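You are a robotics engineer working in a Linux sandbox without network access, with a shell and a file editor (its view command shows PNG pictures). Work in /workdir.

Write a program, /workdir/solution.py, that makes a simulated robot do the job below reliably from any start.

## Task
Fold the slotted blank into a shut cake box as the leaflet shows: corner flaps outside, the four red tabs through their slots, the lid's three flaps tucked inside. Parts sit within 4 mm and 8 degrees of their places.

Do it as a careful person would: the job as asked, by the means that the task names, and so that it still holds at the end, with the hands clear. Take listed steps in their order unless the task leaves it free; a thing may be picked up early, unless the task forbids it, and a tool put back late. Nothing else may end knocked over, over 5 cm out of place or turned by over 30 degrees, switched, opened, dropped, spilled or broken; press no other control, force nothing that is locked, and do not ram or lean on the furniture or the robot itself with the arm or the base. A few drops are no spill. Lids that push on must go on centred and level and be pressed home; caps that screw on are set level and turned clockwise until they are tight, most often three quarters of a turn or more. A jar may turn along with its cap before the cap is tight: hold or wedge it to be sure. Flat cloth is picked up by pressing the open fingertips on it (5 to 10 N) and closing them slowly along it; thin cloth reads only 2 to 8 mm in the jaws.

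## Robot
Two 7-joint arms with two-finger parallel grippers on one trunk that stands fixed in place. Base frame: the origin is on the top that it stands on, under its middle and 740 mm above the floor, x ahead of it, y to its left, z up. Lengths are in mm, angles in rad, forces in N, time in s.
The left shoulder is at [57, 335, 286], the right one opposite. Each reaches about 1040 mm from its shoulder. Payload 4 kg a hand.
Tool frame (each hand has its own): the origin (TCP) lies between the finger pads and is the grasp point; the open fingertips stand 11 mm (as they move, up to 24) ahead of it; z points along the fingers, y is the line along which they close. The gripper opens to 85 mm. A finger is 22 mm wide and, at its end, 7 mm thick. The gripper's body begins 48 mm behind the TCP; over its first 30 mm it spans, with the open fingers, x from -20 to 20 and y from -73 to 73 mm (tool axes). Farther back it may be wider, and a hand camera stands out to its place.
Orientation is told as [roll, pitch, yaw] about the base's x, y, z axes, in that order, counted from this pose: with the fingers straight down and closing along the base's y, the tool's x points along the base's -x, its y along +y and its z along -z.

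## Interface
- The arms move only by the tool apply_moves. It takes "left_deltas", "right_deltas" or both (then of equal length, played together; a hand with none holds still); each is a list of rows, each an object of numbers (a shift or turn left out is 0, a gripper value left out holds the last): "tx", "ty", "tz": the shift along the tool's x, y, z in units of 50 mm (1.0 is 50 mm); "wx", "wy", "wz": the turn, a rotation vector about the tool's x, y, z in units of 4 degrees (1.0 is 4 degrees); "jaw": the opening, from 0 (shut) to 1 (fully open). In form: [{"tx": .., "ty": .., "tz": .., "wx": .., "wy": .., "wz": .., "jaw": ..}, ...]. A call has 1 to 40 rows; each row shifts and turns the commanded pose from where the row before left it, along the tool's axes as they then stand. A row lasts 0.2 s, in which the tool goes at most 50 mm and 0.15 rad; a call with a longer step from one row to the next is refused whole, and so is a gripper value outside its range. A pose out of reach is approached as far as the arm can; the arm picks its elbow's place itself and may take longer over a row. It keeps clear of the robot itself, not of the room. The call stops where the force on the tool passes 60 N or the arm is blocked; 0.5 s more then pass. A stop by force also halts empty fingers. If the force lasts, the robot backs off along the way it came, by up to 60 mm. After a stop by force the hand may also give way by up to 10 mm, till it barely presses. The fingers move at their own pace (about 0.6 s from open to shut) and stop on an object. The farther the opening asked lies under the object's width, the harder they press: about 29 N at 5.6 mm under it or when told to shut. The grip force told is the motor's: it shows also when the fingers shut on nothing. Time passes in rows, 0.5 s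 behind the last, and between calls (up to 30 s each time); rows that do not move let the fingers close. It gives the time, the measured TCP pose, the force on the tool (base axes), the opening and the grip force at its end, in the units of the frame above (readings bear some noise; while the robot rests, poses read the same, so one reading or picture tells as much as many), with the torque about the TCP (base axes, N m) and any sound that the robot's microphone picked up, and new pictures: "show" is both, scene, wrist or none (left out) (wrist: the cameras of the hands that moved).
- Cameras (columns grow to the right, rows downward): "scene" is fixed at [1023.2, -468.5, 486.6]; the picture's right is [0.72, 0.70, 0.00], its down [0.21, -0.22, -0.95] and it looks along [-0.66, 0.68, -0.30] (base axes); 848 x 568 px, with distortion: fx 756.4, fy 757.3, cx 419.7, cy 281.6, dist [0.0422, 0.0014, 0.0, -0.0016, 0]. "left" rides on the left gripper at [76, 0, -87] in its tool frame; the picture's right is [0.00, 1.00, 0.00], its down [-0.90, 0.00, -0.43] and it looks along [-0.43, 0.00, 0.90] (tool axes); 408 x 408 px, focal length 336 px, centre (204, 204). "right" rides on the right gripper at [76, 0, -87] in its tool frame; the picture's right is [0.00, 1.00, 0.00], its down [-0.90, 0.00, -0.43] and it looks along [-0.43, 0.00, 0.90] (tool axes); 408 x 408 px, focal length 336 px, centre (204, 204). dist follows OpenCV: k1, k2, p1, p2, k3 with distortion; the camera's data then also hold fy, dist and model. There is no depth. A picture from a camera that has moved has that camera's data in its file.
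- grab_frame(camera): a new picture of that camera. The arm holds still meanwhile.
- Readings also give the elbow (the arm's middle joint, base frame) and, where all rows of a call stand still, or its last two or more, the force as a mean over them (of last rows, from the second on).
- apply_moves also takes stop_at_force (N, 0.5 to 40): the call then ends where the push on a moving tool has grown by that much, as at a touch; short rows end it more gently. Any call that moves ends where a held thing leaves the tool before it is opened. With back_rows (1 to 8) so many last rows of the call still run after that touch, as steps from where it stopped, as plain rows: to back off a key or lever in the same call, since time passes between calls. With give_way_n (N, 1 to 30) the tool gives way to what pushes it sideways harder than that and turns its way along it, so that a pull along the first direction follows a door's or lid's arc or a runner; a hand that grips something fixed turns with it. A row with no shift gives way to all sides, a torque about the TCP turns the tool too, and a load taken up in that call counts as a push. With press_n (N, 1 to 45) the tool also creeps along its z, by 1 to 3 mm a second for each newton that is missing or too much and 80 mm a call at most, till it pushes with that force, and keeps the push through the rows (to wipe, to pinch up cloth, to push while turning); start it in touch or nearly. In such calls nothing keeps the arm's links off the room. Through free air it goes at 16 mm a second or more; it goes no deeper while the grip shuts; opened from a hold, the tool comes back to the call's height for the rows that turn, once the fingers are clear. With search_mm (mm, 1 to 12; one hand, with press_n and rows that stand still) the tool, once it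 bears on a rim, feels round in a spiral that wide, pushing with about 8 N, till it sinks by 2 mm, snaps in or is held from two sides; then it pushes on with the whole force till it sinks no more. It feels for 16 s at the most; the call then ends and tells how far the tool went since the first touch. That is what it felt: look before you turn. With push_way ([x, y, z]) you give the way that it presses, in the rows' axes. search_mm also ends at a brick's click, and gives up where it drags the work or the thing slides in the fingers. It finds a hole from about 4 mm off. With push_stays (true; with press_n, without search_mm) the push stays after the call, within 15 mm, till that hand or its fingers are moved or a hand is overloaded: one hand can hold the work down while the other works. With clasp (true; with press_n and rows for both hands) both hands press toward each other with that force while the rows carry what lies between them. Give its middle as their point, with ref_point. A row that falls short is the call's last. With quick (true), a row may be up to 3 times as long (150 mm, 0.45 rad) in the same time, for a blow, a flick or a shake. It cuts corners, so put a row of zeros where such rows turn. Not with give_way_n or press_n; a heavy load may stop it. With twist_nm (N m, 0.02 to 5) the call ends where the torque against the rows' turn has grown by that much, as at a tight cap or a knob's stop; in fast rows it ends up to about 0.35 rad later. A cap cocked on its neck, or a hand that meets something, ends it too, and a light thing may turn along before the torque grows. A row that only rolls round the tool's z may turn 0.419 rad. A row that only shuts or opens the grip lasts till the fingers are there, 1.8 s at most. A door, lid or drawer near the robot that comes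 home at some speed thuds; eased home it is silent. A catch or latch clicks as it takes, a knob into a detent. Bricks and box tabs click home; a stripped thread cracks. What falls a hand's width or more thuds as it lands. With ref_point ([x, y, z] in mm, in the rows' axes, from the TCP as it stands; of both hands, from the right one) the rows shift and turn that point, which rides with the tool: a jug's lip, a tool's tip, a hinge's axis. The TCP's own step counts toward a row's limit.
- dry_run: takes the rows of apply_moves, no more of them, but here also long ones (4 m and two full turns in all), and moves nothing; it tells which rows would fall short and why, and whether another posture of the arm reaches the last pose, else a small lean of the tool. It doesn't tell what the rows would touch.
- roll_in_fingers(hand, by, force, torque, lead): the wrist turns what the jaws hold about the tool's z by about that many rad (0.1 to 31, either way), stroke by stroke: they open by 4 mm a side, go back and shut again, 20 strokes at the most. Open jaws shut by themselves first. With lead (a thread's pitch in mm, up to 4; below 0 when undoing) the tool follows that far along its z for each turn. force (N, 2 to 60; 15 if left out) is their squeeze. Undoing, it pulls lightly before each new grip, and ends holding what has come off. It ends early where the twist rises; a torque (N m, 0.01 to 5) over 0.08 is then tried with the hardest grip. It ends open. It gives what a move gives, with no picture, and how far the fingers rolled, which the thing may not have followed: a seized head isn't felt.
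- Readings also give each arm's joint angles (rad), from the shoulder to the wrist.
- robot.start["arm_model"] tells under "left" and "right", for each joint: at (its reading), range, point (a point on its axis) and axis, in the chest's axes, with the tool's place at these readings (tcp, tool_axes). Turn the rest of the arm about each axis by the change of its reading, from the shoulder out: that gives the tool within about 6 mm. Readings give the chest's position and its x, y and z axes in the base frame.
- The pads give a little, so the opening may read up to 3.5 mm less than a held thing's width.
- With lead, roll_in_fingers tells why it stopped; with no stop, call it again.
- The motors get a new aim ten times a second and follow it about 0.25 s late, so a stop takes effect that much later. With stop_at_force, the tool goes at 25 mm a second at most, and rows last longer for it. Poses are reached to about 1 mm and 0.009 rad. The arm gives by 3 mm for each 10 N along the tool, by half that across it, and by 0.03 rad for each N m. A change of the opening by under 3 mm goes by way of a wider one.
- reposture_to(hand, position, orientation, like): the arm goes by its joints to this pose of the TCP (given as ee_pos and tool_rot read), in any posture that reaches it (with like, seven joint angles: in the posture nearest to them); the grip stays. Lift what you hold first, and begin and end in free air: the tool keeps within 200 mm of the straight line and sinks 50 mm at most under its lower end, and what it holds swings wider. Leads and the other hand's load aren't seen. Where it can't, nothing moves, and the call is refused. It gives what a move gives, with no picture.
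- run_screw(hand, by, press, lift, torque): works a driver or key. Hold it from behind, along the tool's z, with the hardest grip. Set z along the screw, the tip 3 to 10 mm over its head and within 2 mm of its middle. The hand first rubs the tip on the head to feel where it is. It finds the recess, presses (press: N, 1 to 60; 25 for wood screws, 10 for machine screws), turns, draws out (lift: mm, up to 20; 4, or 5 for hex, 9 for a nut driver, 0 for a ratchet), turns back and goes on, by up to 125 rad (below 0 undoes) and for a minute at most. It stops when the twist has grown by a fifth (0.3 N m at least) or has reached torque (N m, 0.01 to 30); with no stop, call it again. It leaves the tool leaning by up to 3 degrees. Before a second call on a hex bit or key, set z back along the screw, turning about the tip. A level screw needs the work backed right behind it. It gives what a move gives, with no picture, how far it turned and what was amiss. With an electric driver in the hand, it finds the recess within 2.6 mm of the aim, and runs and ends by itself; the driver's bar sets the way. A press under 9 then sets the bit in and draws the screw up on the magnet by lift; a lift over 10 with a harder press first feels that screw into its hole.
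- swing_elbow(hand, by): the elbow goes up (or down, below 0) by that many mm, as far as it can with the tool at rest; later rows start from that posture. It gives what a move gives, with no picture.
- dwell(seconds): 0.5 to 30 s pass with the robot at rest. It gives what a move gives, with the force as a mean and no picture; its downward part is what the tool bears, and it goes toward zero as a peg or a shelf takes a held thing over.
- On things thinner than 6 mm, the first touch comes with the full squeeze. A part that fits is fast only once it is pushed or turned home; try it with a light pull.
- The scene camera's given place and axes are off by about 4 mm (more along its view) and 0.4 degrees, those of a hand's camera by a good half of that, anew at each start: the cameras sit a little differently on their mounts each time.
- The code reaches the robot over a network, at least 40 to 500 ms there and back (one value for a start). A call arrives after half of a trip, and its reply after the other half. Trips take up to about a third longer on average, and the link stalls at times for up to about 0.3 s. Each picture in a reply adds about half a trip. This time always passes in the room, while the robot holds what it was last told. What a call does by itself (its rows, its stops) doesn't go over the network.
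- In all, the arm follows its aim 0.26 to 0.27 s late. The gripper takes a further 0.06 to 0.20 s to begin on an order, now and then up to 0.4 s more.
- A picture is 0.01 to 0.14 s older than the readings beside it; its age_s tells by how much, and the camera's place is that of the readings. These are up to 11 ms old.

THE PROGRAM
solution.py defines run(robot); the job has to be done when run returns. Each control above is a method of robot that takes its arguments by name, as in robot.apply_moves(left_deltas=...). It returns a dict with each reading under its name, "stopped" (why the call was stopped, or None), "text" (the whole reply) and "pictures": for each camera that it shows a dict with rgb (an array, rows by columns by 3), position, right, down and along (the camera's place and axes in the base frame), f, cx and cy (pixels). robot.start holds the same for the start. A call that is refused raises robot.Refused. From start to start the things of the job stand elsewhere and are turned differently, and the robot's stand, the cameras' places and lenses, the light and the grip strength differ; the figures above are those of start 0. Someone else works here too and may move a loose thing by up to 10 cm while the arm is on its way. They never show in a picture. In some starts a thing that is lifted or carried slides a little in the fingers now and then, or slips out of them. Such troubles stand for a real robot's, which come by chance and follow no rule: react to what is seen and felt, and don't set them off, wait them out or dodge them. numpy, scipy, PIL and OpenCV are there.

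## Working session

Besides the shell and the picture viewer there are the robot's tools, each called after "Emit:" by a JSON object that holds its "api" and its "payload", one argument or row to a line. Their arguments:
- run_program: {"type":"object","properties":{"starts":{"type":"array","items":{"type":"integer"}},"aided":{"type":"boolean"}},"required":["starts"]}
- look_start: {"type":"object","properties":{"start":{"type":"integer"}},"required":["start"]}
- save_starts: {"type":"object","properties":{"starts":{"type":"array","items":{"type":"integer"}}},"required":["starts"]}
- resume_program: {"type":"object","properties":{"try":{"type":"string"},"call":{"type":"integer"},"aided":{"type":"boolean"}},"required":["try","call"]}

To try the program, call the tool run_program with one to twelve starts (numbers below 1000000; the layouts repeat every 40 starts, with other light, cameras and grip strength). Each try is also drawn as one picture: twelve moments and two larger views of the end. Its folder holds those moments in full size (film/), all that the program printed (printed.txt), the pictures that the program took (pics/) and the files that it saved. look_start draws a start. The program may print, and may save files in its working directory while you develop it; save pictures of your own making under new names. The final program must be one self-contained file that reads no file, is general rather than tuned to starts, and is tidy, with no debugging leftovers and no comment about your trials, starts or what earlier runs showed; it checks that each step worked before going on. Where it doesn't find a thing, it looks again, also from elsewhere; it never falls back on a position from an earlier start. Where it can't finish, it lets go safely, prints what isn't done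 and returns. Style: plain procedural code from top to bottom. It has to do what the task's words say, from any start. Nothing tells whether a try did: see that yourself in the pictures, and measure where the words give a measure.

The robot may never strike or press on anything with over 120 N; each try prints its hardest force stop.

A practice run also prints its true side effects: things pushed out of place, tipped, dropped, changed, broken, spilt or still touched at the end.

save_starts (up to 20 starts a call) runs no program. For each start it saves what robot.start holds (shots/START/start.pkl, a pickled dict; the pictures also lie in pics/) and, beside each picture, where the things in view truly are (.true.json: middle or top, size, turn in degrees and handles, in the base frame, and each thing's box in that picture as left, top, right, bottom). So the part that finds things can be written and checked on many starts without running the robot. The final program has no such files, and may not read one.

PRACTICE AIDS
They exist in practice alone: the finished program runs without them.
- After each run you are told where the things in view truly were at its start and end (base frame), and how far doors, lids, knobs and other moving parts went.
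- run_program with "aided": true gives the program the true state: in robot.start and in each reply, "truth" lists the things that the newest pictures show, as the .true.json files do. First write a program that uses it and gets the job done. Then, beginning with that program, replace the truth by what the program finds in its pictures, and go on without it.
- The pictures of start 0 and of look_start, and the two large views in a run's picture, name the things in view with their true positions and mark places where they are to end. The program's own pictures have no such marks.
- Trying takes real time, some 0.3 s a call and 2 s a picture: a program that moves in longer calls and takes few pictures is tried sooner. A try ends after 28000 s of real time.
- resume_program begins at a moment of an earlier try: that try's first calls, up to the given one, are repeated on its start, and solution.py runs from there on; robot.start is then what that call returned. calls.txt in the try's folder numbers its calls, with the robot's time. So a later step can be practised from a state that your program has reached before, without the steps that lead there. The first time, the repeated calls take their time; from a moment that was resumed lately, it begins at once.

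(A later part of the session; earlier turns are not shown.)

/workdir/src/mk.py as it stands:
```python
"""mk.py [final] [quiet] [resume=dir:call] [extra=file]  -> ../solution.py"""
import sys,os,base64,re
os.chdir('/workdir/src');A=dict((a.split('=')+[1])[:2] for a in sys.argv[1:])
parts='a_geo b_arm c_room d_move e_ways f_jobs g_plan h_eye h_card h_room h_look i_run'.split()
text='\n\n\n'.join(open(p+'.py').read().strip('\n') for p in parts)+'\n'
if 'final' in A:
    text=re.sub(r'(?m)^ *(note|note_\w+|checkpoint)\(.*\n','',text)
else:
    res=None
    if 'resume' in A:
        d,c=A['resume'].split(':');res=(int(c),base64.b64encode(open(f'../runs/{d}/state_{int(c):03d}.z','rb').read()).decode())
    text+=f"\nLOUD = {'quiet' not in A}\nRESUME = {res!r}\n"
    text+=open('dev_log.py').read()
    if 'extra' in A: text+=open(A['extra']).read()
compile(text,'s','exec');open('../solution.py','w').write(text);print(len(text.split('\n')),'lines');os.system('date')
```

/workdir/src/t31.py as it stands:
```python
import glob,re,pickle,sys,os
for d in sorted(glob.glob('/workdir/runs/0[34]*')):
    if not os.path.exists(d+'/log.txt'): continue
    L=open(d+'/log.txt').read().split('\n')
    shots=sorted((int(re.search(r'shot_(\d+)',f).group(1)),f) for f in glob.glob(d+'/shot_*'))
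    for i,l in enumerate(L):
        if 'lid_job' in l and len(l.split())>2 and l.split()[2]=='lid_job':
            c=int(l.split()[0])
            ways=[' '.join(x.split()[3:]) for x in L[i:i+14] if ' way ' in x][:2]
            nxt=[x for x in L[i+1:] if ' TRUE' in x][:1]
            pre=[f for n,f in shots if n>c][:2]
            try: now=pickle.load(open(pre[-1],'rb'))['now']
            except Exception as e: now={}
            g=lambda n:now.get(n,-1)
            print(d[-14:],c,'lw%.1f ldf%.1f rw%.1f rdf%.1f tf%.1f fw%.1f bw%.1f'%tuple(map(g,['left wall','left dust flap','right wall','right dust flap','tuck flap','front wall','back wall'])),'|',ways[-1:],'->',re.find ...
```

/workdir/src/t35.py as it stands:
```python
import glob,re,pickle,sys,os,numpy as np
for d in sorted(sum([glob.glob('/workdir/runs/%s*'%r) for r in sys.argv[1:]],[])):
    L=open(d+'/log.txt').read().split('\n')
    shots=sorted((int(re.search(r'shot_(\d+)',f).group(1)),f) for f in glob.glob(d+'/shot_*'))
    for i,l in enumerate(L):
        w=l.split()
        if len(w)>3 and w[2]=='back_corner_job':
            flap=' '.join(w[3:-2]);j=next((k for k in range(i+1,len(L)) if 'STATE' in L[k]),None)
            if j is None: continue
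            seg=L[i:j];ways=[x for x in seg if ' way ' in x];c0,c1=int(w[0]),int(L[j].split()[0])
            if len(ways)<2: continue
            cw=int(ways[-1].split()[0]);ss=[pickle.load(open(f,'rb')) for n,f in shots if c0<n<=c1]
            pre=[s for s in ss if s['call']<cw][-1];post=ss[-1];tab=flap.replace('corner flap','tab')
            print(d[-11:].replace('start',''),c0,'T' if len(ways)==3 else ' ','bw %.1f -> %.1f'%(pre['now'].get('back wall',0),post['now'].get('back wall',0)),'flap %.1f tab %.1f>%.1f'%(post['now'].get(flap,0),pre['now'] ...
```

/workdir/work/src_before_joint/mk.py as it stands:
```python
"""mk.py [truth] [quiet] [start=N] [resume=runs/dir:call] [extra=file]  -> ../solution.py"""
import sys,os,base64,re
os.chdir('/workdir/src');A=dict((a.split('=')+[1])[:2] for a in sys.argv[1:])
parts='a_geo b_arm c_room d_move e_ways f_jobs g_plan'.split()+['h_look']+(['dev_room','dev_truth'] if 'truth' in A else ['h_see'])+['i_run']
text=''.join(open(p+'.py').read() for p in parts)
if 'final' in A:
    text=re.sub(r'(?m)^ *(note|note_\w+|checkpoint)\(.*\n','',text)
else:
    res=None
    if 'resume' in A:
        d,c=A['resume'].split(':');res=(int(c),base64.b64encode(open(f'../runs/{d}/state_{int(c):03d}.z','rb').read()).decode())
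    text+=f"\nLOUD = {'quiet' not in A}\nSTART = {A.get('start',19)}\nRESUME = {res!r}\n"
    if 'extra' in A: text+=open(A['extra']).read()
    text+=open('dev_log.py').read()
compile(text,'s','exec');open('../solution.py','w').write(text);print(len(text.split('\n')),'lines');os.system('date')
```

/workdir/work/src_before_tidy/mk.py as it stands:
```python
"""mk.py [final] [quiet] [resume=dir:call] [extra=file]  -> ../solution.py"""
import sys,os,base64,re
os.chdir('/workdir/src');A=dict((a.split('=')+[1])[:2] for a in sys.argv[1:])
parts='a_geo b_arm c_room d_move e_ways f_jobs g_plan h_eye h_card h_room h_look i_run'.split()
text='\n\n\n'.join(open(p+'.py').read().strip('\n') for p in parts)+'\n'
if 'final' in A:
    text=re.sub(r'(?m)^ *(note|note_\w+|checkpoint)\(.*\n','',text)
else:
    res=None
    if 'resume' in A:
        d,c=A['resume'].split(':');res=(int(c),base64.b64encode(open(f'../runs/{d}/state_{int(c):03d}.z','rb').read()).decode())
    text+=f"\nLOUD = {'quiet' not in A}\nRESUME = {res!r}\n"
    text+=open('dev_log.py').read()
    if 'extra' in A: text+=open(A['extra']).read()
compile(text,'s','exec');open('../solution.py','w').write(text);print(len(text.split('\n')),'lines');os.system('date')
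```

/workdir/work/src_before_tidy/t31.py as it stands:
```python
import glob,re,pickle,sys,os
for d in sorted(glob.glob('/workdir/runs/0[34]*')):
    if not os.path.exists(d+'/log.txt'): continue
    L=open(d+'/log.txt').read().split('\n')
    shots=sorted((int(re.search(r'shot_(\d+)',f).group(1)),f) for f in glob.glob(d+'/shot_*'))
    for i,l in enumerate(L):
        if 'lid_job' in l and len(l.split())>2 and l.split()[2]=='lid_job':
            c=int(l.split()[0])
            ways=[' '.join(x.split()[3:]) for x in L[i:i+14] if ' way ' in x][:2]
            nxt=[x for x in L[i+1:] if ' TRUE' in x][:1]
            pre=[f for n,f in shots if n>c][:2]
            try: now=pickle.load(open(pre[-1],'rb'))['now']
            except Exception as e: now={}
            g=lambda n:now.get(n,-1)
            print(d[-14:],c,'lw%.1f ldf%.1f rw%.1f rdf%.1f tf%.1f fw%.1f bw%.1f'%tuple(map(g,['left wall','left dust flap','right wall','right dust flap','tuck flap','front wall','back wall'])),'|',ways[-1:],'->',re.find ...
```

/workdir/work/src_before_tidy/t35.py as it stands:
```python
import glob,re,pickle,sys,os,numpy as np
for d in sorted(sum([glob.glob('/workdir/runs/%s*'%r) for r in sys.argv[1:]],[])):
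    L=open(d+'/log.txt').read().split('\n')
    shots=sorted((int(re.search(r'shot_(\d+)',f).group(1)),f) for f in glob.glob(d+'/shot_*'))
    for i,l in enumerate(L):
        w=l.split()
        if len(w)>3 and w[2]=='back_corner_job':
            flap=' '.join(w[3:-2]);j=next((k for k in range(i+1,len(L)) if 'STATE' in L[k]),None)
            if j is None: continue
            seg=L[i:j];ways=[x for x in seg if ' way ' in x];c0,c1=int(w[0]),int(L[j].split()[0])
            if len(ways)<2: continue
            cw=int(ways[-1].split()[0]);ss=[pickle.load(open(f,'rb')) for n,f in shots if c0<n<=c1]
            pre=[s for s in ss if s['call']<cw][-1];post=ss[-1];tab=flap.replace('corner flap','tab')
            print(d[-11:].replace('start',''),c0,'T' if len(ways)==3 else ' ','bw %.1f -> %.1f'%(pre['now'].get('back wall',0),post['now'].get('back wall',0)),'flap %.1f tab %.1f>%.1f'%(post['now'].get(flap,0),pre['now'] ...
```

Emit:
{"api": "run_program", "payload": {
  "starts": [65,56,63,69,72,77],
  "aided": true
}}

```text
start 65: the program ran to its end; ended at 1409 s after 399 calls; force stops 0; side effects: none; picture: runs/048_start65/film.png
truly, at the start (base frame, mm): sturdy cake box middle [161.0, 140.0, 1.0], turned 127.0 degrees; sturdy cake box front left tab middle [287.0, 103.0, 12.0], turned to 16.0 degrees (shut 84.0, open 0.0); sturdy cake box front left corner flap middle [286.0, 128.0, 10.0], turned to 10.0 degrees (shut 90.0, open 0.0); sturdy cake box left wall middle [223.0, 58.0, 9.0], turned to 14.0 degrees (shut 90.0, open 0.0); sturdy cake box back left tab middle [160.0, 7.0, 8.0], turned to 16.0 degrees (shut 84.0, open 0.0); sturdy cake box front wall middle [236.0, 196.0, 8.0], turned to 12.0 degrees (shut 90.0, open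 0.0); sturdy cake box back left corner flap middle [138.0, 16.0, 3.0], turned to 10.0 degrees (shut 90.0, open 0.0); sturdy cake box back wall middle [86.0, 83.0, 1.0], turned to -0.0 degrees (shut 90.0, open 0.0); sturdy cake box front right corner flap middle [183.0, 263.0, 10.0], turned to 10.0 degrees (shut 90.0, open 0.0); sturdy cake box left dust flap middle [63.0, -43.0, 6.0], turned to 14.0 degrees (shut 90.0, open 0.0)
truly, at the end (base frame, mm): sturdy cake box middle [171.0, 183.0, 1.0], turned -53.0 degrees; sturdy cake box lid middle [171.0, 183.0, 66.0], turned to 91.6 degrees (shut 90.0, open 0.0); sturdy cake box back wall middle [220.0, 220.0, 34.0], turned to 90.5 degrees (shut 90.0, open 0.0); sturdy cake box back right corner flap middle [251.0, 154.0, 33.0], turned to 88.9 degrees (shut 90.0, open 0.0); sturdy cake box right dust flap middle [211.0, 132.0, 45.0], turned to 94.7 degrees (shut 90.0, open 0.0); sturdy cake box back left corner flap middle [166.0, 268.0, 33.0], turned to 89.3 degrees (shut 90.0, open 0.0); sturdy cake box back right tab middle [235.0, 149.0, 20.0], turned to 87.9 degrees (shut 84.0, open 0.0); sturdy cake box right wall middle [213.0, 128.0, 35.0], turned to 89.9 degrees (shut 90.0, open 0.0); sturdy cake box left dust flap middle [133.0, 235.0, 45.0], turned to 96.3 degrees (shut 90.0, open 0.0); sturdy cake box left wall middle [130.0, 238.0, 35.0], turned to 89.8 degrees (shut 90.0, open 0.0); sturdy cake box front right corner flap middle [176.0, 98.0, 33.0], turned to 88.5 degrees (shut 90.0, open 0.0); sturdy cake box front wall middle [122.0, 146.0, 34.0], turned to 89.6 degrees (shut 90.0, open 0.0)
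truly, parts that move: sturdy cake box front left tab turns from 84 (shut) to 0 (open) degrees: 16 at the start, 16 to 172 on the way, 89.8 at the end; sturdy cake box front left corner flap turns from 90 (shut) to 0 (open) degrees: 10 at the start, -0.9 to 90.8 on the way, 88.2 at the end; sturdy cake box left wall turns from 90 (shut) to 0 (open) degrees: 14 at the start, 14 to 163.3 on the way, 89.8 at the end; sturdy cake box back left tab turns from 84 (shut) to 0 (open) degrees: 16 at the start, 16 to 172 on the way, 87.9 at the end; sturdy cake box front wall turns from 90 (shut) to 0 (open) degrees: 12 at the start, 7.8 to 90.5 on the way, 89.6 at the end; sturdy cake box back left corner flap turns from 90 (shut) to 0 (open) degrees: 10 at the start, 6.4 to 99.5 on the way, 89.3 at the end; sturdy cake box back wall turns from 90 (shut) to 0 (open) degrees: -0 at the start, -0 to 90.6 on the way, 90.5 at the end; sturdy cake box front right corner flap turns from 90 (shut) to 0 (open) degrees: 10 at the start, -0.1 to 90.8 on the way, 88.5 at the end
The box is folded and shut.
399 1408 end t0 fw90 bw90 l88 tf86 lw89 ldf95 flcf90 flt86 blcf90 blt88 rw90 rdf96 frcf90 frt77 brcf90 brt86

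start 56: the program ran to its end; ended at 1390 s after 405 calls; force stops 0; side effects: none; picture: runs/048_start56/film.png
truly, at the start (base frame, mm): sturdy cake box middle [155.0, 163.0, 1.0], turned -6.0 degrees; sturdy cake box front right tab middle [251.0, 73.0, 12.0], turned to 16.0 degrees (shut 84.0, open 0.0); sturdy cake box front right corner flap middle [229.0, 62.0, 10.0], turned to 10.0 degrees (shut 90.0, open 0.0); sturdy cake box right wall middle [257.0, 151.0, 9.0], turned to 14.0 degrees (shut 90.0, open 0.0); sturdy cake box back right tab middle [269.0, 231.0, 8.0], turned to 16.0 degrees (shut 84.0, open 0.0); sturdy cake box front wall middle [145.0, 70.0, 8.0], turned to 12.0 degrees (shut 90.0, open 0.0); sturdy cake box back right corner flap middle [250.0, 246.0, 3.0], turned to 10.0 degrees (shut 90.0, open 0.0); sturdy cake box tuck flap middle [184.0, 419.0, 4.0], turned to 16.0 degrees (shut 90.0, open 0.0); sturdy cake box right dust flap middle [263.0, 340.0, 6.0], turned to 14.0 degrees (shut 90.0, open 0.0); sturdy cake box front left corner flap middle [61.0, 81.0, 10.0], turned to 10.0 degrees (shut 90.0, open 0.0); sturdy cake box back wall middle [166.0, 257.0, 1.0], turned to -0.0 degrees (shut 90.0, open 0.0)
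truly, at the end (base frame, mm): sturdy cake box middle [161.0, 132.0, 1.0], turned -40.0 degrees; sturdy cake box back wall middle [200.0, 179.0, 34.0], turned to 90.5 degrees (shut 90.0, open 0.0); sturdy cake box lid middle [161.0, 132.0, 67.0], turned to 90.1 degrees (shut 90.0, open 0.0); sturdy cake box back right corner flap middle [245.0, 122.0, 33.0], turned to 89.3 degrees (shut 90.0, open 0.0); sturdy cake box right dust flap middle [210.0, 91.0, 46.0], turned to 95.4 degrees (shut 90.0, open 0.0); sturdy cake box right wall middle [213.0, 88.0, 35.0], turned to 90.3 degrees (shut 90.0, open 0.0); sturdy cake box left wall middle [108.0, 176.0, 35.0], turned to 90.3 degrees (shut 90.0, open 0.0); sturdy cake box tuck flap middle [122.0, 86.0, 57.0], turned to 88.3 degrees (shut 90.0, open 0.0); sturdy cake box front right corner flap middle [184.0, 50.0, 33.0], turned to 88.4 degrees (shut 90.0, open 0.0); sturdy cake box front wall middle [121.0, 85.0, 34.0], turned to 88.4 degrees (shut 90.0, open 0.0)
truly, parts that move: sturdy cake box front right tab turns from 84 (shut) to 0 (open) degrees: 16 at the start, 16 to 172 on the way, 90 at the end; sturdy cake box front right corner flap turns from 90 (shut) to 0 (open) degrees: 10 at the start, -1.1 to 90.8 on the way, 88.4 at the end; sturdy cake box right wall turns from 90 (shut) to 0 (open) degrees: 14 at the start, 14 to 163 on the way, 90.3 at the end; sturdy cake box back right tab turns from 84 (shut) to 0 (open) degrees: 16 at the start, 16 to 171.4 on the way, 88.4 at the end; sturdy cake box front wall turns from 90 (shut) to 0 (open) degrees: 12 at the start, 6.6 to 90.5 on the way, 88.4 at the end; sturdy cake box back right corner flap turns from 90 (shut) to 0 (open) degrees: 10 at the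 start, 6.4 to 98 on the way, 89.3 at the end; sturdy cake box tuck flap turns from 90 (shut) to 0 (open) degrees: 16 at the start, 16 to 155.3 on the way, 88.3 at the end; sturdy cake box right dust flap turns from 90 (shut) to 0 (open) degrees: 14 at the start, 14 to 162.7 on the way, 95.4 at the end
The box is folded and shut.
405 1389 end t0 fw90 bw90 l93 tf88 lw94 ldf93 flcf90 flt79 blcf90 blt89 rw90 rdf97 frcf90 frt83 brcf90 brt88

start 63: the program ran to its end; ended at 1503 s after 453 calls; force stops 0; side effects: none; picture: runs/048_start63/film.png
truly, at the start (base frame, mm): sturdy cake box middle [162.0, 176.0, 1.0], turned 10.0 degrees; sturdy cake box front right tab middle [280.0, 118.0, 12.0], turned to 16.0 degrees (shut 84.0, open 0.0); sturdy cake box front right corner flap middle [262.0, 100.0, 10.0], turned to 10.0 degrees (shut 90.0, open 0.0); sturdy cake box right wall middle [263.0, 194.0, 9.0], turned to 14.0 degrees (shut 90.0, open 0.0); sturdy cake box front wall middle [179.0, 84.0, 8.0], turned to 12.0 degrees (shut 90.0, open 0.0); sturdy cake box back right tab middle [251.0, 274.0, 8.0], turned to 16.0 degrees (shut 84.0, open 0.0); sturdy cake box front left corner flap middle [95.0, 70.0, 10.0], turned to 10.0 degrees (shut 90.0, open 0.0); sturdy cake box back right corner flap middle [229.0, 283.0, 3.0], turned to 10.0 degrees (shut 90.0, open 0.0); sturdy cake box front left tab middle [72.0, 80.0, 12.0], turned to 16.0 degrees (shut 84.0, open 0.0); sturdy cake box right dust flap middle [214.0, 377.0, 6.0], turned to 14.0 degrees (shut 90.0, open 0.0); sturdy cake box back wall middle [145.0, 269.0, 1.0], turned to -0.0 degrees (shut 90.0, open 0.0); sturdy cake box left wall middle [62.0, 157.0, 9.0],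 turned to 14.0 degrees (shut 90.0, open 0.0); sturdy cake box back left corner flap middle [62.0, 252.0, 3.0], turned to 10.0 degrees (shut 90.0, open 0.0); sturdy cake box back left tab middle [44.0, 236.0, 8.0], turned to 16.0 degrees (shut 84.0, open 0.0)
truly, at the end (base frame, mm): sturdy cake box middle [175.0, -89.0, 1.0], turned -163.0 degrees; sturdy cake box back left corner flap middle [257.0, -112.0, 33.0], turned to 89.2 degrees (shut 90.0, open 0.0); sturdy cake box back wall middle [193.0, -147.0, 34.0], turned to 90.5 degrees (shut 90.0, open 0.0); sturdy cake box lid middle [175.0, -89.0, 67.0], turned to 90.0 degrees (shut 90.0, open 0.0); sturdy cake box left dust flap middle [237.0, -70.0, 46.0], turned to 95.0 degrees (shut 90.0, open 0.0); sturdy cake box back left tab middle [247.0, -98.0, 20.0], turned to 87.3 degrees (shut 84.0, open 0.0); sturdy cake box left wall middle [241.0, -68.0, 35.0], turned to 90.1 degrees (shut 90.0, open 0.0); sturdy cake box front left tab middle [229.0, -40.0, 20.0], turned to 89.6 degrees (shut 84.0, open 0.0); sturdy cake box front left corner flap middle [229.0, -23.0, 33.0], turned to 88.8 degrees (shut 90.0, open 0.0); sturdy cake box tuck flap middle [158.0, -32.0, 57.0], turned to 89.5 degrees (shut 90.0, open 0.0); sturdy cake box right wall middle [109.0, -109.0, 35.0], turned to 90.0 degrees (shut 90.0, open 0.0); sturdy cake box front wall middle [157.0, -30.0, 34.0], turned to 89.8 degrees (shut 90.0, open 0.0)
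truly, parts that move: sturdy cake box front right tab turns from 84 (shut) to 0 (open) degrees: 16 at the start, 16 to 172 on the way, 90.1 at the end; sturdy cake box front right corner flap turns from 90 (shut) to 0 (open) degrees: 10 at the start, -0.9 to 90.8 on the way, 88 at the end; sturdy cake box right wall turns from 90 (shut) to 0 (open) degrees: 14 at the start, 14 to 163.3 on the way, 90 at the end; sturdy cake box front wall turns from 90 (shut) to 0 (open) degrees: 12 at the start, 6.5 to 90.5 on the way, 89.8 at the end; sturdy cake box back right tab turns from 84 (shut) to 0 (open) degrees: 16 at the start, 16 to 166.4 on the way, 85.2 at the end; sturdy cake box front left corner flap turns from 90 (shut) to 0 (open) degrees: 10 at the start, -1.1 to 90.8 on the way, 88.8 at the end; sturdy cake box back right corner flap turns from 90 (shut) to 0 (open) degrees: 10 at the start, 7.3 to 97.8 on the way, 89.7 at the end; sturdy cake box front left tab turns from 84 (shut) to 0 (open) degrees: 16 at the start, 16 to 172 on the way, 89.6 at the end
The box is folded and shut.
453 1502 end t0 fw90 bw90 l91 tf82 lw90 ldf95 flcf90 flt74 blcf90 blt81 rw89 rdf94 frcf90 frt80 brcf90 brt83

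start 69: the program ran to its end; ended at 1362 s after 391 calls; force stops 0; side effects: none; picture: runs/048_start69/film.png
truly, at the start (base frame, mm): sturdy cake box middle [111.0, 168.0, 1.0], turned -16.0 degrees; sturdy cake box front right tab middle [192.0, 64.0, 12.0], turned to 16.0 degrees (shut 84.0, open 0.0); sturdy cake box right wall middle [210.0, 141.0, 9.0], turned to 14.0 degrees (shut 90.0, open 0.0); sturdy cake box front right corner flap middle [168.0, 57.0, 10.0], turned to 10.0 degrees (shut 90.0, open 0.0); sturdy cake box back right tab middle [235.0, 217.0, 8.0], turned to 16.0 degrees (shut 84.0, open 0.0); sturdy cake box back right corner flap middle [218.0, 235.0, 3.0], turned to 10.0 degrees (shut 90.0, open 0.0); sturdy cake box right dust flap middle [246.0, 326.0, 6.0], turned to 14.0 degrees (shut 90.0, open 0.0); sturdy cake box tuck flap middle [181.0, 416.0, 4.0], turned to 16.0 degrees (shut 90.0, open 0.0); sturdy cake box front wall middle [86.0, 78.0, 8.0], turned to 12.0 degrees (shut 90.0, open 0.0); sturdy cake box lid middle [162.0, 350.0, 1.0], turned to -0.0 degrees (shut 90.0, open 0.0); sturdy cake box back wall middle [137.0, 259.0, 1.0], turned to -0.0 degrees (shut 90.0, open 0.0)
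truly, at the end (base frame, mm): sturdy cake box middle [211.0, -62.0, 1.0], turned 166.0 degrees; sturdy cake box back left corner flap middle [269.0, -125.0, 33.0], turned to 89.5 degrees (shut 90.0, open 0.0); sturdy cake box left dust flap middle [274.0, -78.0, 46.0], turned to 93.9 degrees (shut 90.0, open 0.0); sturdy cake box lid middle [211.0, -62.0, 67.0], turned to 89.9 degrees (shut 90.0, open 0.0); sturdy cake box left wall middle [278.0, -79.0, 35.0], turned to 89.8 degrees (shut 90.0, open 0.0); sturdy cake box back wall middle [196.0, -121.0, 34.0], turned to 90.5 degrees (shut 90.0, open 0.0); sturdy cake box front left tab middle [283.0, -48.0, 20.0], turned to 89.2 degrees (shut 84.0, open 0.0); sturdy cake box tuck flap middle [225.0, -4.0, 57.0], turned to 89.7 degrees (shut 90.0, open 0.0); sturdy cake box back right corner flap middle [131.0, -90.0, 33.0], turned to 89.4 degrees (shut 90.0, open 0.0); sturdy cake box right dust flap middle [148.0, -47.0, 46.0], turned to 93.9 degrees (shut 90.0, open 0.0); sturdy cake box front wall middle [226.0, -3.0, 34.0], turned to 89.8 degrees (shut 90.0, open 0.0); sturdy cake box right wall middle [144.0, -45.0, 35.0], turned to 90.6 degrees (shut 90.0, open 0.0); sturdy cake box front right corner flap middle [153.0, 1.0, 33.0], turned to 88.9 degrees (shut 90.0, open 0.0)
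truly, parts that move: sturdy cake box front right tab turns from 84 (shut) to 0 (open) degrees: 16 at the start, 16 to 172 on the way, 89.2 at the end; sturdy cake box right wall turns from 90 (shut) to 0 (open) degrees: 14 at the start, 14 to 163.6 on the way, 90.6 at the end; sturdy cake box front right corner flap turns from 90 (shut) to 0 (open) degrees: 10 at the start, -0.8 to 90.9 on the way, 88.9 at the end; sturdy cake box back right tab turns from 84 (shut) to 0 (open) degrees: 16 at the start, 16 to 172 on the way, 86.7 at the end; sturdy cake box back right corner flap turns from 90 (shut) to 0 (open) degrees: 10 at the start, 5.9 to 98.6 on the way, 89.4 at the end; sturdy cake box right dust flap turns from 90 (shut) to 0 (open) degrees: 14 at the start, 14 to 160.8 on the way, 93.9 at the end; sturdy cake box tuck flap turns from 90 (shut) to 0 (open) degrees: 16 at the start, 16 to 154.6 on the way, 89.7 at the end; sturdy cake box front wall turns from 90 (shut) to 0 (open) degrees: 12 at the start, 6.1 to 90.5 on the way, 89.8 at the end
The box is folded and shut.
391 1362 end t0 fw90 bw90 l86 tf85 lw89 ldf95 flcf90 flt76 blcf90 blt81 rw91 rdf95 frcf90 frt76 brcf90 brt82

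start 72: the program ran to its end; ended at 1259 s after 387 calls; force stops 0; side effects: none; picture: runs/048_start72/film.png
truly, at the start (base frame, mm): sturdy cake box middle [156.0, 41.0, 1.0], turned 119.0 degrees; sturdy cake box front left tab middle [276.0, -13.0, 12.0], turned to 16.0 degrees (shut 84.0, open 0.0); sturdy cake box front left corner flap middle [278.0, 12.0, 10.0], turned to 10.0 degrees (shut 90.0, open 0.0); sturdy cake box left wall middle [206.0, -48.0, 9.0], turned to 14.0 degrees (shut 90.0, open 0.0); sturdy cake box front wall middle [238.0, 86.0, 8.0], turned to 12.0 degrees (shut 90.0, open 0.0); sturdy cake box back left tab middle [137.0, -90.0, 8.0], turned to 16.0 degrees (shut 84.0, open 0.0); sturdy cake box back left corner flap middle [116.0, -79.0, 3.0], turned to 10.0 degrees (shut 90.0, open 0.0)
truly, at the end (base frame, mm): sturdy cake box back left corner flap middle [211.0, -126.0, 33.0], turned to 89.7 degrees (shut 90.0, open 0.0); sturdy cake box back wall middle [162.0, -179.0, 34.0], turned to 90.5 degrees (shut 90.0, open 0.0); sturdy cake box lid middle [127.0, -130.0, 67.0], turned to 90.3 degrees (shut 90.0, open 0.0); sturdy cake box left dust flap middle [180.0, -92.0, 46.0], turned to 93.7 degrees (shut 90.0, open 0.0); sturdy cake box back left tab middle [197.0, -116.0, 20.0], turned to 86.5 degrees (shut 84.0, open 0.0); sturdy cake box left wall middle [182.0, -90.0, 35.0], turned to 90.2 degrees (shut 90.0, open 0.0); sturdy cake box front left tab middle [162.0, -66.0, 21.0], turned to 89.9 degrees (shut 84.0, open 0.0); sturdy cake box right wall middle [71.0, -170.0, 35.0], turned to 89.9 degrees (shut 90.0, open 0.0); sturdy cake box front left corner flap middle [157.0,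 -50.0, 33.0], turned to 88.5 degrees (shut 90.0, open 0.0); sturdy cake box tuck flap middle [91.0, -81.0, 56.0], turned to 87.8 degrees (shut 90.0, open 0.0); sturdy cake box front wall middle [90.0, -80.0, 34.0], turned to 88.7 degrees (shut 90.0, open 0.0)
truly, parts that move: sturdy cake box front left tab turns from 84 (shut) to 0 (open) degrees: 16 at the start, 16 to 172 on the way, 89.9 at the end; sturdy cake box front left corner flap turns from 90 (shut) to 0 (open) degrees: 10 at the start, -0.8 to 90.6 on the way, 88.5 at the end; sturdy cake box left wall turns from 90 (shut) to 0 (open) degrees: 14 at the start, 14 to 163.5 on the way, 90.2 at the end; sturdy cake box front wall turns from 90 (shut) to 0 (open) degrees: 12 at the start, 5.2 to 90.5 on the way, 88.7 at the end; sturdy cake box back left tab turns from 84 (shut) to 0 (open) degrees: 16 at the start, 16 to 170.1 on the way, 86.5 at the end; sturdy cake box back left corner flap turns from 90 (shut) to 0 (open) degrees: 10 at the start, 6.7 to 94.5 on the way, 89.7 at the end; sturdy cake box left dust flap turns from 90 (shut) to 0 (open) degrees: 14 at the start, 14 to 160.1 on the way, 93.7 at the end; sturdy cake box front right corner flap turns from 90 (shut) to 0 (open) degrees: 10 at the start, -1.3 to 90.7 on the way, 89 at the end
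The box is folded and shut.
387 1259 end t0 fw90 bw90 l92 tf88 lw89 ldf94 flcf90 flt74 blcf90 blt88 rw89 rdf95 frcf90 frt77 brcf90 brt87

start 77: the program ran to its end; ended at 1380 s after 405 calls; force stops 0; side effects: none; picture: runs/048_start77/film.png
truly, at the start (base frame, mm): sturdy cake box middle [164.0, 152.0, 1.0], turned -170.0 degrees; sturdy cake box back left tab middle [282.0, 91.0, 8.0], turned to 16.0 degrees (shut 84.0, open 0.0); sturdy cake box back left corner flap middle [264.0, 75.0, 3.0], turned to 10.0 degrees (shut 90.0, open 0.0); sturdy cake box left dust flap middle [282.0, -18.0, 6.0], turned to 14.0 degrees (shut 90.0, open 0.0); sturdy cake box left wall middle [265.0, 170.0, 9.0], turned to 14.0 degrees (shut 90.0, open 0.0); sturdy cake box back wall middle [180.0, 59.0, 1.0], turned to -0.0 degrees (shut 90.0, open 0.0); sturdy cake box lid middle [196.0, -33.0, 1.0], turned to -0.0 degrees (shut 90.0, open 0.0); sturdy cake box front left tab middle [255.0, 248.0, 12.0], turned to 16.0 degrees (shut 84.0, open 0.0); sturdy cake box front left corner flap middle [232.0, 257.0, 10.0], turned to 10.0 degrees (shut 90.0, open 0.0); sturdy cake box tuck flap middle [208.0, -102.0, 4.0], turned to 16.0 degrees (shut 90.0, open 0.0); sturdy cake box back right corner flap middle [97.0, 46.0, 3.0], turned to 10.0 degrees (shut 90.0, open 0.0); sturdy cake box right dust flap middle [111.0, -48.0, 6.0], turned to 14.0 degrees (shut 90.0, open 0.0); sturdy cake box front wall middle [148.0, 244.0, 8.0], turned to 12.0 degrees (shut 90.0, open 0.0); sturdy cake box back right tab middle [74.0, 55.0, 8.0], turned to 16.0 degrees (shut 84.0, open 0.0); sturdy cake box right wall middle [63.0, 135.0, 9.0], turned to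 14.0 degrees (shut 90.0, open 0.0); sturdy cake box front right corner flap middle [65.0, 229.0, 10.0], turned to 10.0 degrees (shut 90.0, open 0.0)
truly, at the end (base frame, mm): sturdy cake box middle [150.0, -177.0, 1.0], turned -132.0 degrees; sturdy cake box back wall middle [194.0, -218.0, 34.0], turned to 90.5 degrees (shut 90.0, open 0.0); sturdy cake box lid middle [150.0, -177.0, 67.0], turned to 90.3 degrees (shut 90.0, open 0.0); sturdy cake box back left corner flap middle [232.0, -156.0, 33.0], turned to 89.3 degrees (shut 90.0, open 0.0); sturdy cake box left dust flap middle [193.0, -129.0, 46.0], turned to 94.5 degrees (shut 90.0, open 0.0); sturdy cake box left wall middle [196.0, -126.0, 35.0], turned to 90.4 degrees (shut 90.0, open 0.0); sturdy cake box right dust flap middle [106.0, -225.0, 46.0], turned to 94.6 degrees (shut 90.0, open 0.0); sturdy cake box right wall middle [103.0, -228.0, 35.0], turned to 90.4 degrees (shut 90.0, open 0.0); sturdy cake box tuck flap middle [105.0, -137.0, 56.0], turned to 89.3 degrees (shut 90.0, open 0.0); sturdy cake box front left corner flap middle [163.0, -93.0, 33.0], turned to 88.5 degrees (shut 90.0, open 0.0); sturdy cake box front left tab middle [171.0, -107.0, 20.0], turned to 90.2 degrees (shut 84.0, open 0.0); sturdy cake box front wall middle [104.0, -136.0, 34.0], turned to 89.8 degrees (shut 90.0, open 0.0); sturdy cake box front right corner flap middle [67.0, -198.0, 33.0], turned to 88.9 degrees (shut 90.0, open 0.0)
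truly, parts that move: sturdy cake box back left tab turns from 84 (shut) to 0 (open) degrees: 16 at the start, 16 to 169.7 on the way, 86.9 at the end; sturdy cake box back left corner flap turns from 90 (shut) to 0 (open) degrees: 10 at the start, 5.5 to 95.5 on the way, 89.3 at the end; sturdy cake box left dust flap turns from 90 (shut) to 0 (open) degrees: 14 at the start, 14 to 161 on the way, 94.5 at the end; sturdy cake box left wall turns from 90 (shut) to 0 (open) degrees: 14 at the start, 14 to 162.7 on the way, 90.4 at the end; sturdy cake box back wall turns from 90 (shut) to 0 (open) degrees: -0 at the start, -0.3 to 90.6 on the way, 90.5 at the end; sturdy cake box lid turns from 90 (shut) to 0 (open) degrees: -0 at the start, -0.1 to 90.3 on the way, 90.3 at the end; sturdy cake box front left tab turns from 84 (shut) to 0 (open) degrees: 16 at the start, 16 to 172 on the way, 90.2 at the end; sturdy cake box front left corner flap turns from 90 (shut) to 0 (open) degrees: 10 at the start, -1 to 90.8 on the way, 88.5 at the end
The box is folded and shut.
405 1380 end t0 fw90 bw90 l86 tf89 lw91 ldf96 flcf90 flt78 blcf90 blt82 rw89 rdf94 frcf90 frt78 brcf90 brt85
```

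```bash
cd /workdir/src; ./sm 048; python t35.py 048; python t31.py 2>&1 | tail -8
```

```text
## 048_start56 W39:rw92 > W67:lw91 t86:frt90 t101:blt88 t119:flt90 > t147:brt89 o162:brcf50 o181:blcf50 F201:frcf*91 > F234:flcf*91 B257:brcf*91 > B293:blcf*91 D310:ldf95 D327:tf88 > > D361:rdf96 S380:(890 L389:l90 {'look_closer': 3, 'resync': 10} real 1834
    fw88 bw90 l90 tf88 lw90 ldf94 flcf89 flt90 blcf90 blt88 rw90 rdf95 frcf88 frt90 brcf89 brt88
## 048_start63 W39:lw92 W57:rw92 t76:frt91 t91:brt86 t106:blt88 > t133:flt90 o149:brcf50 o165:blcf49 F205:frcf*91 > F242:flcf21 F260:flcf29 > F286:flcf*91 B308:blcf*91 > B348:brcf*91 D368:rdf95 D384:ldf95 D400:tf83 > S425:(090 L437:l90 {'scan': 2, 'look_closer': 3, 'resync': 5} real 1997
    fw90 bw90 l90 tf90 lw90 ldf95 flcf89 flt90 blcf89 blt87 rw90 rdf94 frcf88 frt90 brcf90 brt85
## 048_start65 W41:lw92 > W68:rw91 t86:blt88 t101:frt90 t117:flt90 > t143:brt88 o158:brcf50 o172:blcf52 F190:flcf*91 > F219:frcf*91 B240:brcf*91 > B274:blcf*91 D293:rdf95 D313:ldf92 D330:tf86 D346:ldf96 > S371:(890 L383:l92 {'look_closer': 2, 'resync': 6} real 1838
    fw90 bw90 l92 tf87 lw90 ldf96 flcf88 flt90 blcf89 blt88 rw90 rdf95 frcf88 frt90 brcf89 brt88
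## 048_start69 W39:lw92 W59:rw91 t75:frt90 > t98:blt87 t113:brt87 t127:flt90 o142:blcf49 o156:brcf50 > F184:flcf*91 > F215:frcf*91 B235:brcf*91 > B270:blcf*91 D287:ldf94 D304:rdf94 D321:tf87 > S347:(090 > U368:rw91 L375:l90 {'look_closer': 2, 'resync': 6} real 1748
    fw90 bw90 l90 tf90 lw90 ldf94 flcf88 flt89 blcf90 blt87 rw91 rdf94 frcf89 frt89 brcf89 brt87
## 048_start72 W38:lw91 > W83:rw92 t100:brt87 t115:blt87 t130:frt90 > t155:flt90 o170:blcf48 o191:brcf49 F208:flcf*90 > F235:frcf*91 B255:brcf*91 > B291:blcf*91 D308:rdf94 D326:ldf94 D342:tf88 S358:(890 L371:l90 {'look_closer': 2, 'resync': 1} real 1760
    fw89 bw90 l90 tf88 lw90 ldf94 flcf88 flt90 blcf90 blt86 rw90 rdf94 frcf89 frt89 brcf90 brt87
## 048_start77 W42:lw92 W60:rw91 t78:blt87 t93:flt91 t108:frt91 > t139:brt88 o155:blcf49 o178:brcf50 F194:flcf*91 > F225:frcf*91 B246:blcf*91 > B282:brcf*91 D299:rdf95 D322:tf89 > D350:ldf95 S368:(890 U377:rw90 L387:l90 {'look_closer': 2, 'resync': 6} real 1761
    fw90 bw90 l90 tf89 lw90 ldf94 flcf88 flt90 blcf89 blt87 rw90 rdf95 frcf89 frt90 brcf90 brt87
048_56 257 T bw 90.5 -> 90.5 flap 90.8 tab 88.5>88.5 | hold -35 20 16 1 F [-1. 1. 14.]
048_56 293   bw 90.5 -> 90.5 flap 90.8 tab 88.1>88.1 | hold front wall [-38. 81. 123.] [ 0.2 -0.2 -1. ] F [ 3. 0. 15.]
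048_63 308 T bw 90.6 -> 90.5 flap 90.7 tab 87.4>87.4 | hold 35 20 -32 1 F [ 0. -1. 16.]
048_63 348   bw 90.5 -> 90.5 flap 90.7 tab 85.3>85.3 | hold front wall [ -7. 88. 122.] [-0.3 0. -1. ] F [-2. 1. 19.]
048_65 240 T bw 90.5 -> 90.5 flap 90.7 tab 88.1>88.1 | hold 35 20 16 1 F [-3. 1. 14.]
048_65 274   bw 90.5 -> 90.5 flap 90.7 tab 88.1>88.1 | hold front wall [ 7. 88. 122.] [ 0.3 -0. -1. ] F [-1. 3. 15.]
048_69 235 T bw 90.5 -> 90.5 flap 90.8 tab 86.9>86.9 | hold 35 20 16 1 F [-2. 2. 15.]
048_69 270   bw 90.5 -> 90.5 flap 90.7 tab 87.0>87.0 | hold front wall [-38. 81. 123.] [ 0.2 -0.2 -1. ] F [ 1. -0. 15.]
048_72 255 T bw 90.6 -> 90.5 flap 90.7 tab 87.0>87.0 | hold -35 20 32 1 F [-3. 2. 15.]
048_72 291   bw 90.5 -> 90.5 flap 90.7 tab 86.6>86.6 | hold front wall [-38. 81. 123.] [ 0.2 -0.2 -1. ] F [ 1. -0. 18.]
048_77 246 T bw 90.6 -> 90.5 flap 90.7 tab 87.1>87.1 | hold -35 20 -16 1 F [ 1. -2. 15.]
048_77 282   bw 90.6 -> 90.5 flap 90.8 tab 87.4>87.4 | hold front wall [-45. 88. 120.] [ 0. 0. -1.] F [-2. -1. 13.]
ns/047_start74 383 lw91.0 ldf93.4 rw89.9 rdf94.8 tf85.3 fw90.5 bw90.4 | ['right -25 35 -32 1 F [-2. 1. 5.]'] -> [' l90', ' tf89', ' lw91', ' ldf93', ' rw90', ' rdf95']
ns/047_start78 459 lw90.0 ldf95.2 rw89.9 rdf94.5 tf86.3 fw90.4 bw90.4 | ['right 0 25 -16 -1 F [-1. 3. 3.]'] -> [' l91', ' tf87', ' lw90', ' ldf95', ' rw90', ' rdf94']
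ns/048_start56 389 lw90.3 ldf94.5 rw90.3 rdf95.4 tf88.2 fw90.5 bw90.4 | ['left 0 35 16 1 F [-2. 4. 7.]'] -> [' l90', ' tf88', ' lw90', ' ldf94', ' rw90', ' rdf95']
ns/048_start63 437 lw90.1 ldf95.0 rw90.0 rdf94.5 tf82.6 fw90.5 bw90.3 | ['right 0 25 -16 1 F [-3. 0. 4.]'] -> [' l90', ' tf90', ' lw90', ' ldf95', ' rw90', ' rdf94']
ns/048_start65 383 lw89.9 ldf96.3 rw89.9 rdf94.7 tf85.9 fw90.4 bw90.4 | ['left 0 35 0 1 F [1. 2. 6.]'] -> [' l92', ' tf87', ' lw90', ' ldf96', ' rw90', ' rdf95']
ns/048_start69 375 lw89.9 ldf93.9 rw90.6 rdf93.9 tf87.0 fw90.4 bw90.3 | ['right 0 25 -32 1 F [-1. 0. 3.]'] -> [' l90', ' tf90', ' lw90', ' ldf94', ' rw91', ' rdf94']
ns/048_start72 371 lw90.2 ldf93.8 rw89.9 rdf94.3 tf87.7 fw90.5 bw90.4 | ['right 0 25 -16 1 F [0. 3. 5.]'] -> [' l90', ' tf88', ' lw90', ' ldf94', ' rw90', ' rdf94']
ns/048_start77 387 lw90.4 ldf94.5 rw90.4 rdf94.7 tf89.1 fw90.4 bw90.4 | ['right -25 35 -32 1 F [-1. 3. 4.]'] -> [' l90', ' tf89', ' lw90', ' ldf94', ' rw90', ' rdf95']
```

View /workdir/runs/048_start65/film.png

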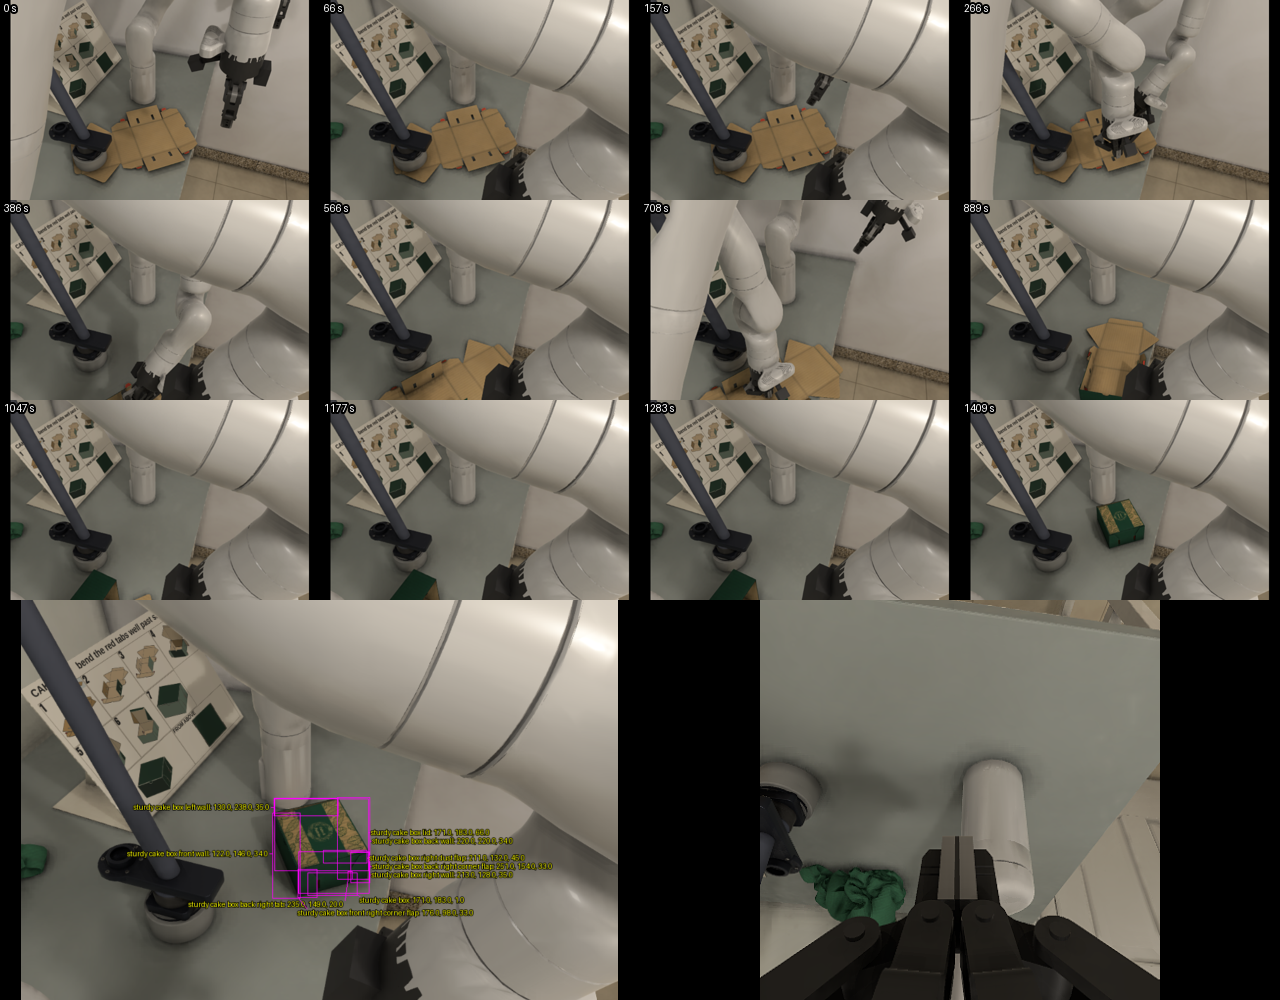

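```bash
cd /workdir/src; grep -h TROUBLE ../runs/04[2-8]*/log.txt | cut -c10-100 | sed 's/^ *[0-9]* *//' | sort | uniq -c | sort -rn | head -20; python mk.py final; cd ..; python - <<'EOF'
import ast,re,collections
s=open('solution.py').read();t=ast.parse(s)
names=collections.Counter(n.id for n in ast.walk(t) if isinstance(n,ast.Name) and isinstance(n.ctx,ast.Load))
for n in t.body:
    if isinstance(n,ast.FunctionDef) and not names[n.name]: print('unused fn',n.name)
    if isinstance(n,ast.Assign):
        for m in ast.walk(n):
            if isinstance(m,ast.Name) and isinstance(m.ctx,ast.Store) and not names[m.id]: print('unused global',m.id)
import builtins
defined=set(dir(builtins))|{n.id for n in ast.walk(t) if isinstance(n,ast.Name) and isinstance(n.ctx,ast.Store)}|{n.name for n in ast.walk(t) if isinstance(n,ast.FunctionDef)}|{a.arg for a in ast.walk(t) if isinstance(a,ast.arg)}|{(a.asname or a.name) for a in ast.walk(t) if isinstance(a,ast.alias)}|{'snag'}
print('undefined',[n for n in names if n not in defined])
for f in ast.walk(t):
    if isinstance(f,ast.FunctionDef):
        st={n.id for n in ast.walk(f) if isinstance(n,ast.Name) and isinstance(n.ctx,ast.Store)}|{a.arg for a in f.args.args}
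        ld={n.id for n in ast.walk(f) if isinstance(n,ast.Name) and isinstance(n.ctx,ast.Load)}
        u=st-ld-{'_'}
        if u: print(f.name,'unused',u)
fn=collections.Counter(n.name for n in t.body if isinstance(n,ast.FunctionDef));print([k for k,v in fn.items() if v>1])
EOF
grep -n "#" solution.py | cut -c1-150; grep -n "print(\|open(" solution.py; awk 'length>120' solution.py | wc -l
```

```text
     27 TROUBLE the right hand was stopped: out of reach
     10 TROUBLE no place for the next fold can be reached
      8 TROUBLE the blank offers no hold to move it by
      5 TROUBLE the blank is not where it was
      4 TROUBLE no clear way for the right arm
      3 TROUBLE the left hand was stopped: out of reach
      2 TROUBLE no clear way for the left arm
      1 TROUBLE the left hand was stopped: stopped in row 3 (left hand): the arm was blocked (arm n
      1 TROUBLE the left hand was stopped: stopped in row 20 (left hand): the arm was blocked (arm 
      1 TROUBLE matmul: Input operand 1 has a mismatch in its core dimension 0, with gufunc signatu
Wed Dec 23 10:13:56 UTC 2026
2143 lines
unused fn run
undefined []
[]
24:# ---------------------------------------------------------------- geometry
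91:# ---------------------------------------------------------------- the blank
93:# Each panel: its parent, the start of its crease there, the directions along and out from
94:# the crease, and its outline in those two directions.
111:# A shape gives every crease's angle, and how far the tray is tipped on to its back wall.
151:# ---------------------------------------------------------------- the arms
162:# Balls that cover a hand with shut fingers: x, y, z from the TCP, radius, and the share of
163:# the opening by which each moves outward.
171:# The elbow and the upper arm need more room where the two arms pass each other.
302:# ---------------------------------------------------------------- the room
404:# ---------------------------------------------------------------- moving
599:# ---------------------------------------------------------------- ways to touch the card
600:#
601:# A way is one manner of doing a stroke, in the blank's frame: its path from a pose in the air,
602:# and its score. A job lists the ways for the hand that works and for the hand that holds.
869:# ---------------------------------------------------------------- the jobs
1014:# ---------------------------------------------------------------- planning
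1114:# ---------------------------------------------------------------- choosing a better place for the blank
1240:# ---------------------------------------------------------------- pictures
1242:# Colours as log(red / green), log(blue / green), counted from those of the table's top.
1359:# ---------------------------------------------------------------- seeing the card
1477:# What is believed, as one vector with a covariance: the place, the creases, and each camera's error.
1656:# ---------------------------------------------------------------- seeing the room
1657:#
1658:# The table stands in a corner, with a wall along its back and one at its right end.
1659:# A shelf with a bracket at each end hangs on the wall at its back.
1697:    # The green things stand farther back than the blank.
1751:# ---------------------------------------------------------------- looking for the blank, and at it
1940:# ---------------------------------------------------------------- doing the work
2135:            print('Snag:', snag)
2142:    print(f'Not done. Still to be folded: {", ".join(undone)}.' if undone else 'The box is folded and shut.')
0
```

```bash
cd /workdir/runs; grep -c TROUBLE 04[2-8]*/log.txt | grep -v ":0"; grep TROUBLE 04[4-8]*/log.txt | cut -c1-130; grep -l "not where it was\|not as it was" */log.txt
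```

```text
042_start14/log.txt:8
042_start28/log.txt:3
042_start3/log.txt:13
042_start7/log.txt:13
045_start43/log.txt:1
045_start47/log.txt:1
045_start76/log.txt:2
046_start54/log.txt:6
046_start57/log.txt:1
046_start83/log.txt:2
047_start61/log.txt:2
047_start62/log.txt:2
047_start65/log.txt:8
045_start43/log.txt:220  614 TROUBLE no clear way for the left arm
045_start47/log.txt:260  830 TROUBLE no clear way for the left arm
045_start76/log.txt:126  482 TROUBLE the left hand was stopped: stopped in row 20 (left hand): the arm was blocked (arm near the r
045_start76/log.txt:127  483 TROUBLE the left hand was stopped: stopped in row 3 (left hand): the arm was blocked (arm near the ro
046_start54/log.txt:511 1652 TROUBLE no clear way for the right arm
046_start54/log.txt:512 1657 TROUBLE the left hand was stopped: out of reach
046_start54/log.txt:592 1896 TROUBLE no clear way for the right arm
046_start54/log.txt:593 1900 TROUBLE the left hand was stopped: out of reach
046_start54/log.txt:681 2178 TROUBLE the blank is not where it was
046_start54/log.txt:695 2223 TROUBLE the blank is not where it was
046_start57/log.txt:403 1400 TROUBLE matmul: Input operand 1 has a mismatch in its core dimension 0, with gufunc signature (n?,k),
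046_start83/log.txt:524 1706 TROUBLE the right hand was stopped: out of reach
046_start83/log.txt:526 1711 TROUBLE the left hand was stopped: out of reach
047_start61/log.txt:489 1552 TROUBLE no clear way for the right arm
047_start61/log.txt:500 1570 TROUBLE no clear way for the right arm
047_start62/log.txt: 69  293 TROUBLE no place for the next fold can be reached
047_start62/log.txt: 70  293 TROUBLE no place for the next fold can be reached
047_start65/log.txt:379 1377 TROUBLE the blank offers no hold to move it by
047_start65/log.txt:380 1377 TROUBLE the blank offers no hold to move it by
047_start65/log.txt:381 1377 TROUBLE the blank offers no hold to move it by
047_start65/log.txt:382 1377 TROUBLE the blank offers no hold to move it by
047_start65/log.txt:383 1377 TROUBLE the blank offers no hold to move it by
047_start65/log.txt:384 1377 TROUBLE the blank offers no hold to move it by
047_start65/log.txt:385 1377 TROUBLE the blank offers no hold to move it by
047_start65/log.txt:386 1377 TROUBLE the blank offers no hold to move it by
039_start28/log.txt
042_start28/log.txt
046_start54/log.txt
```

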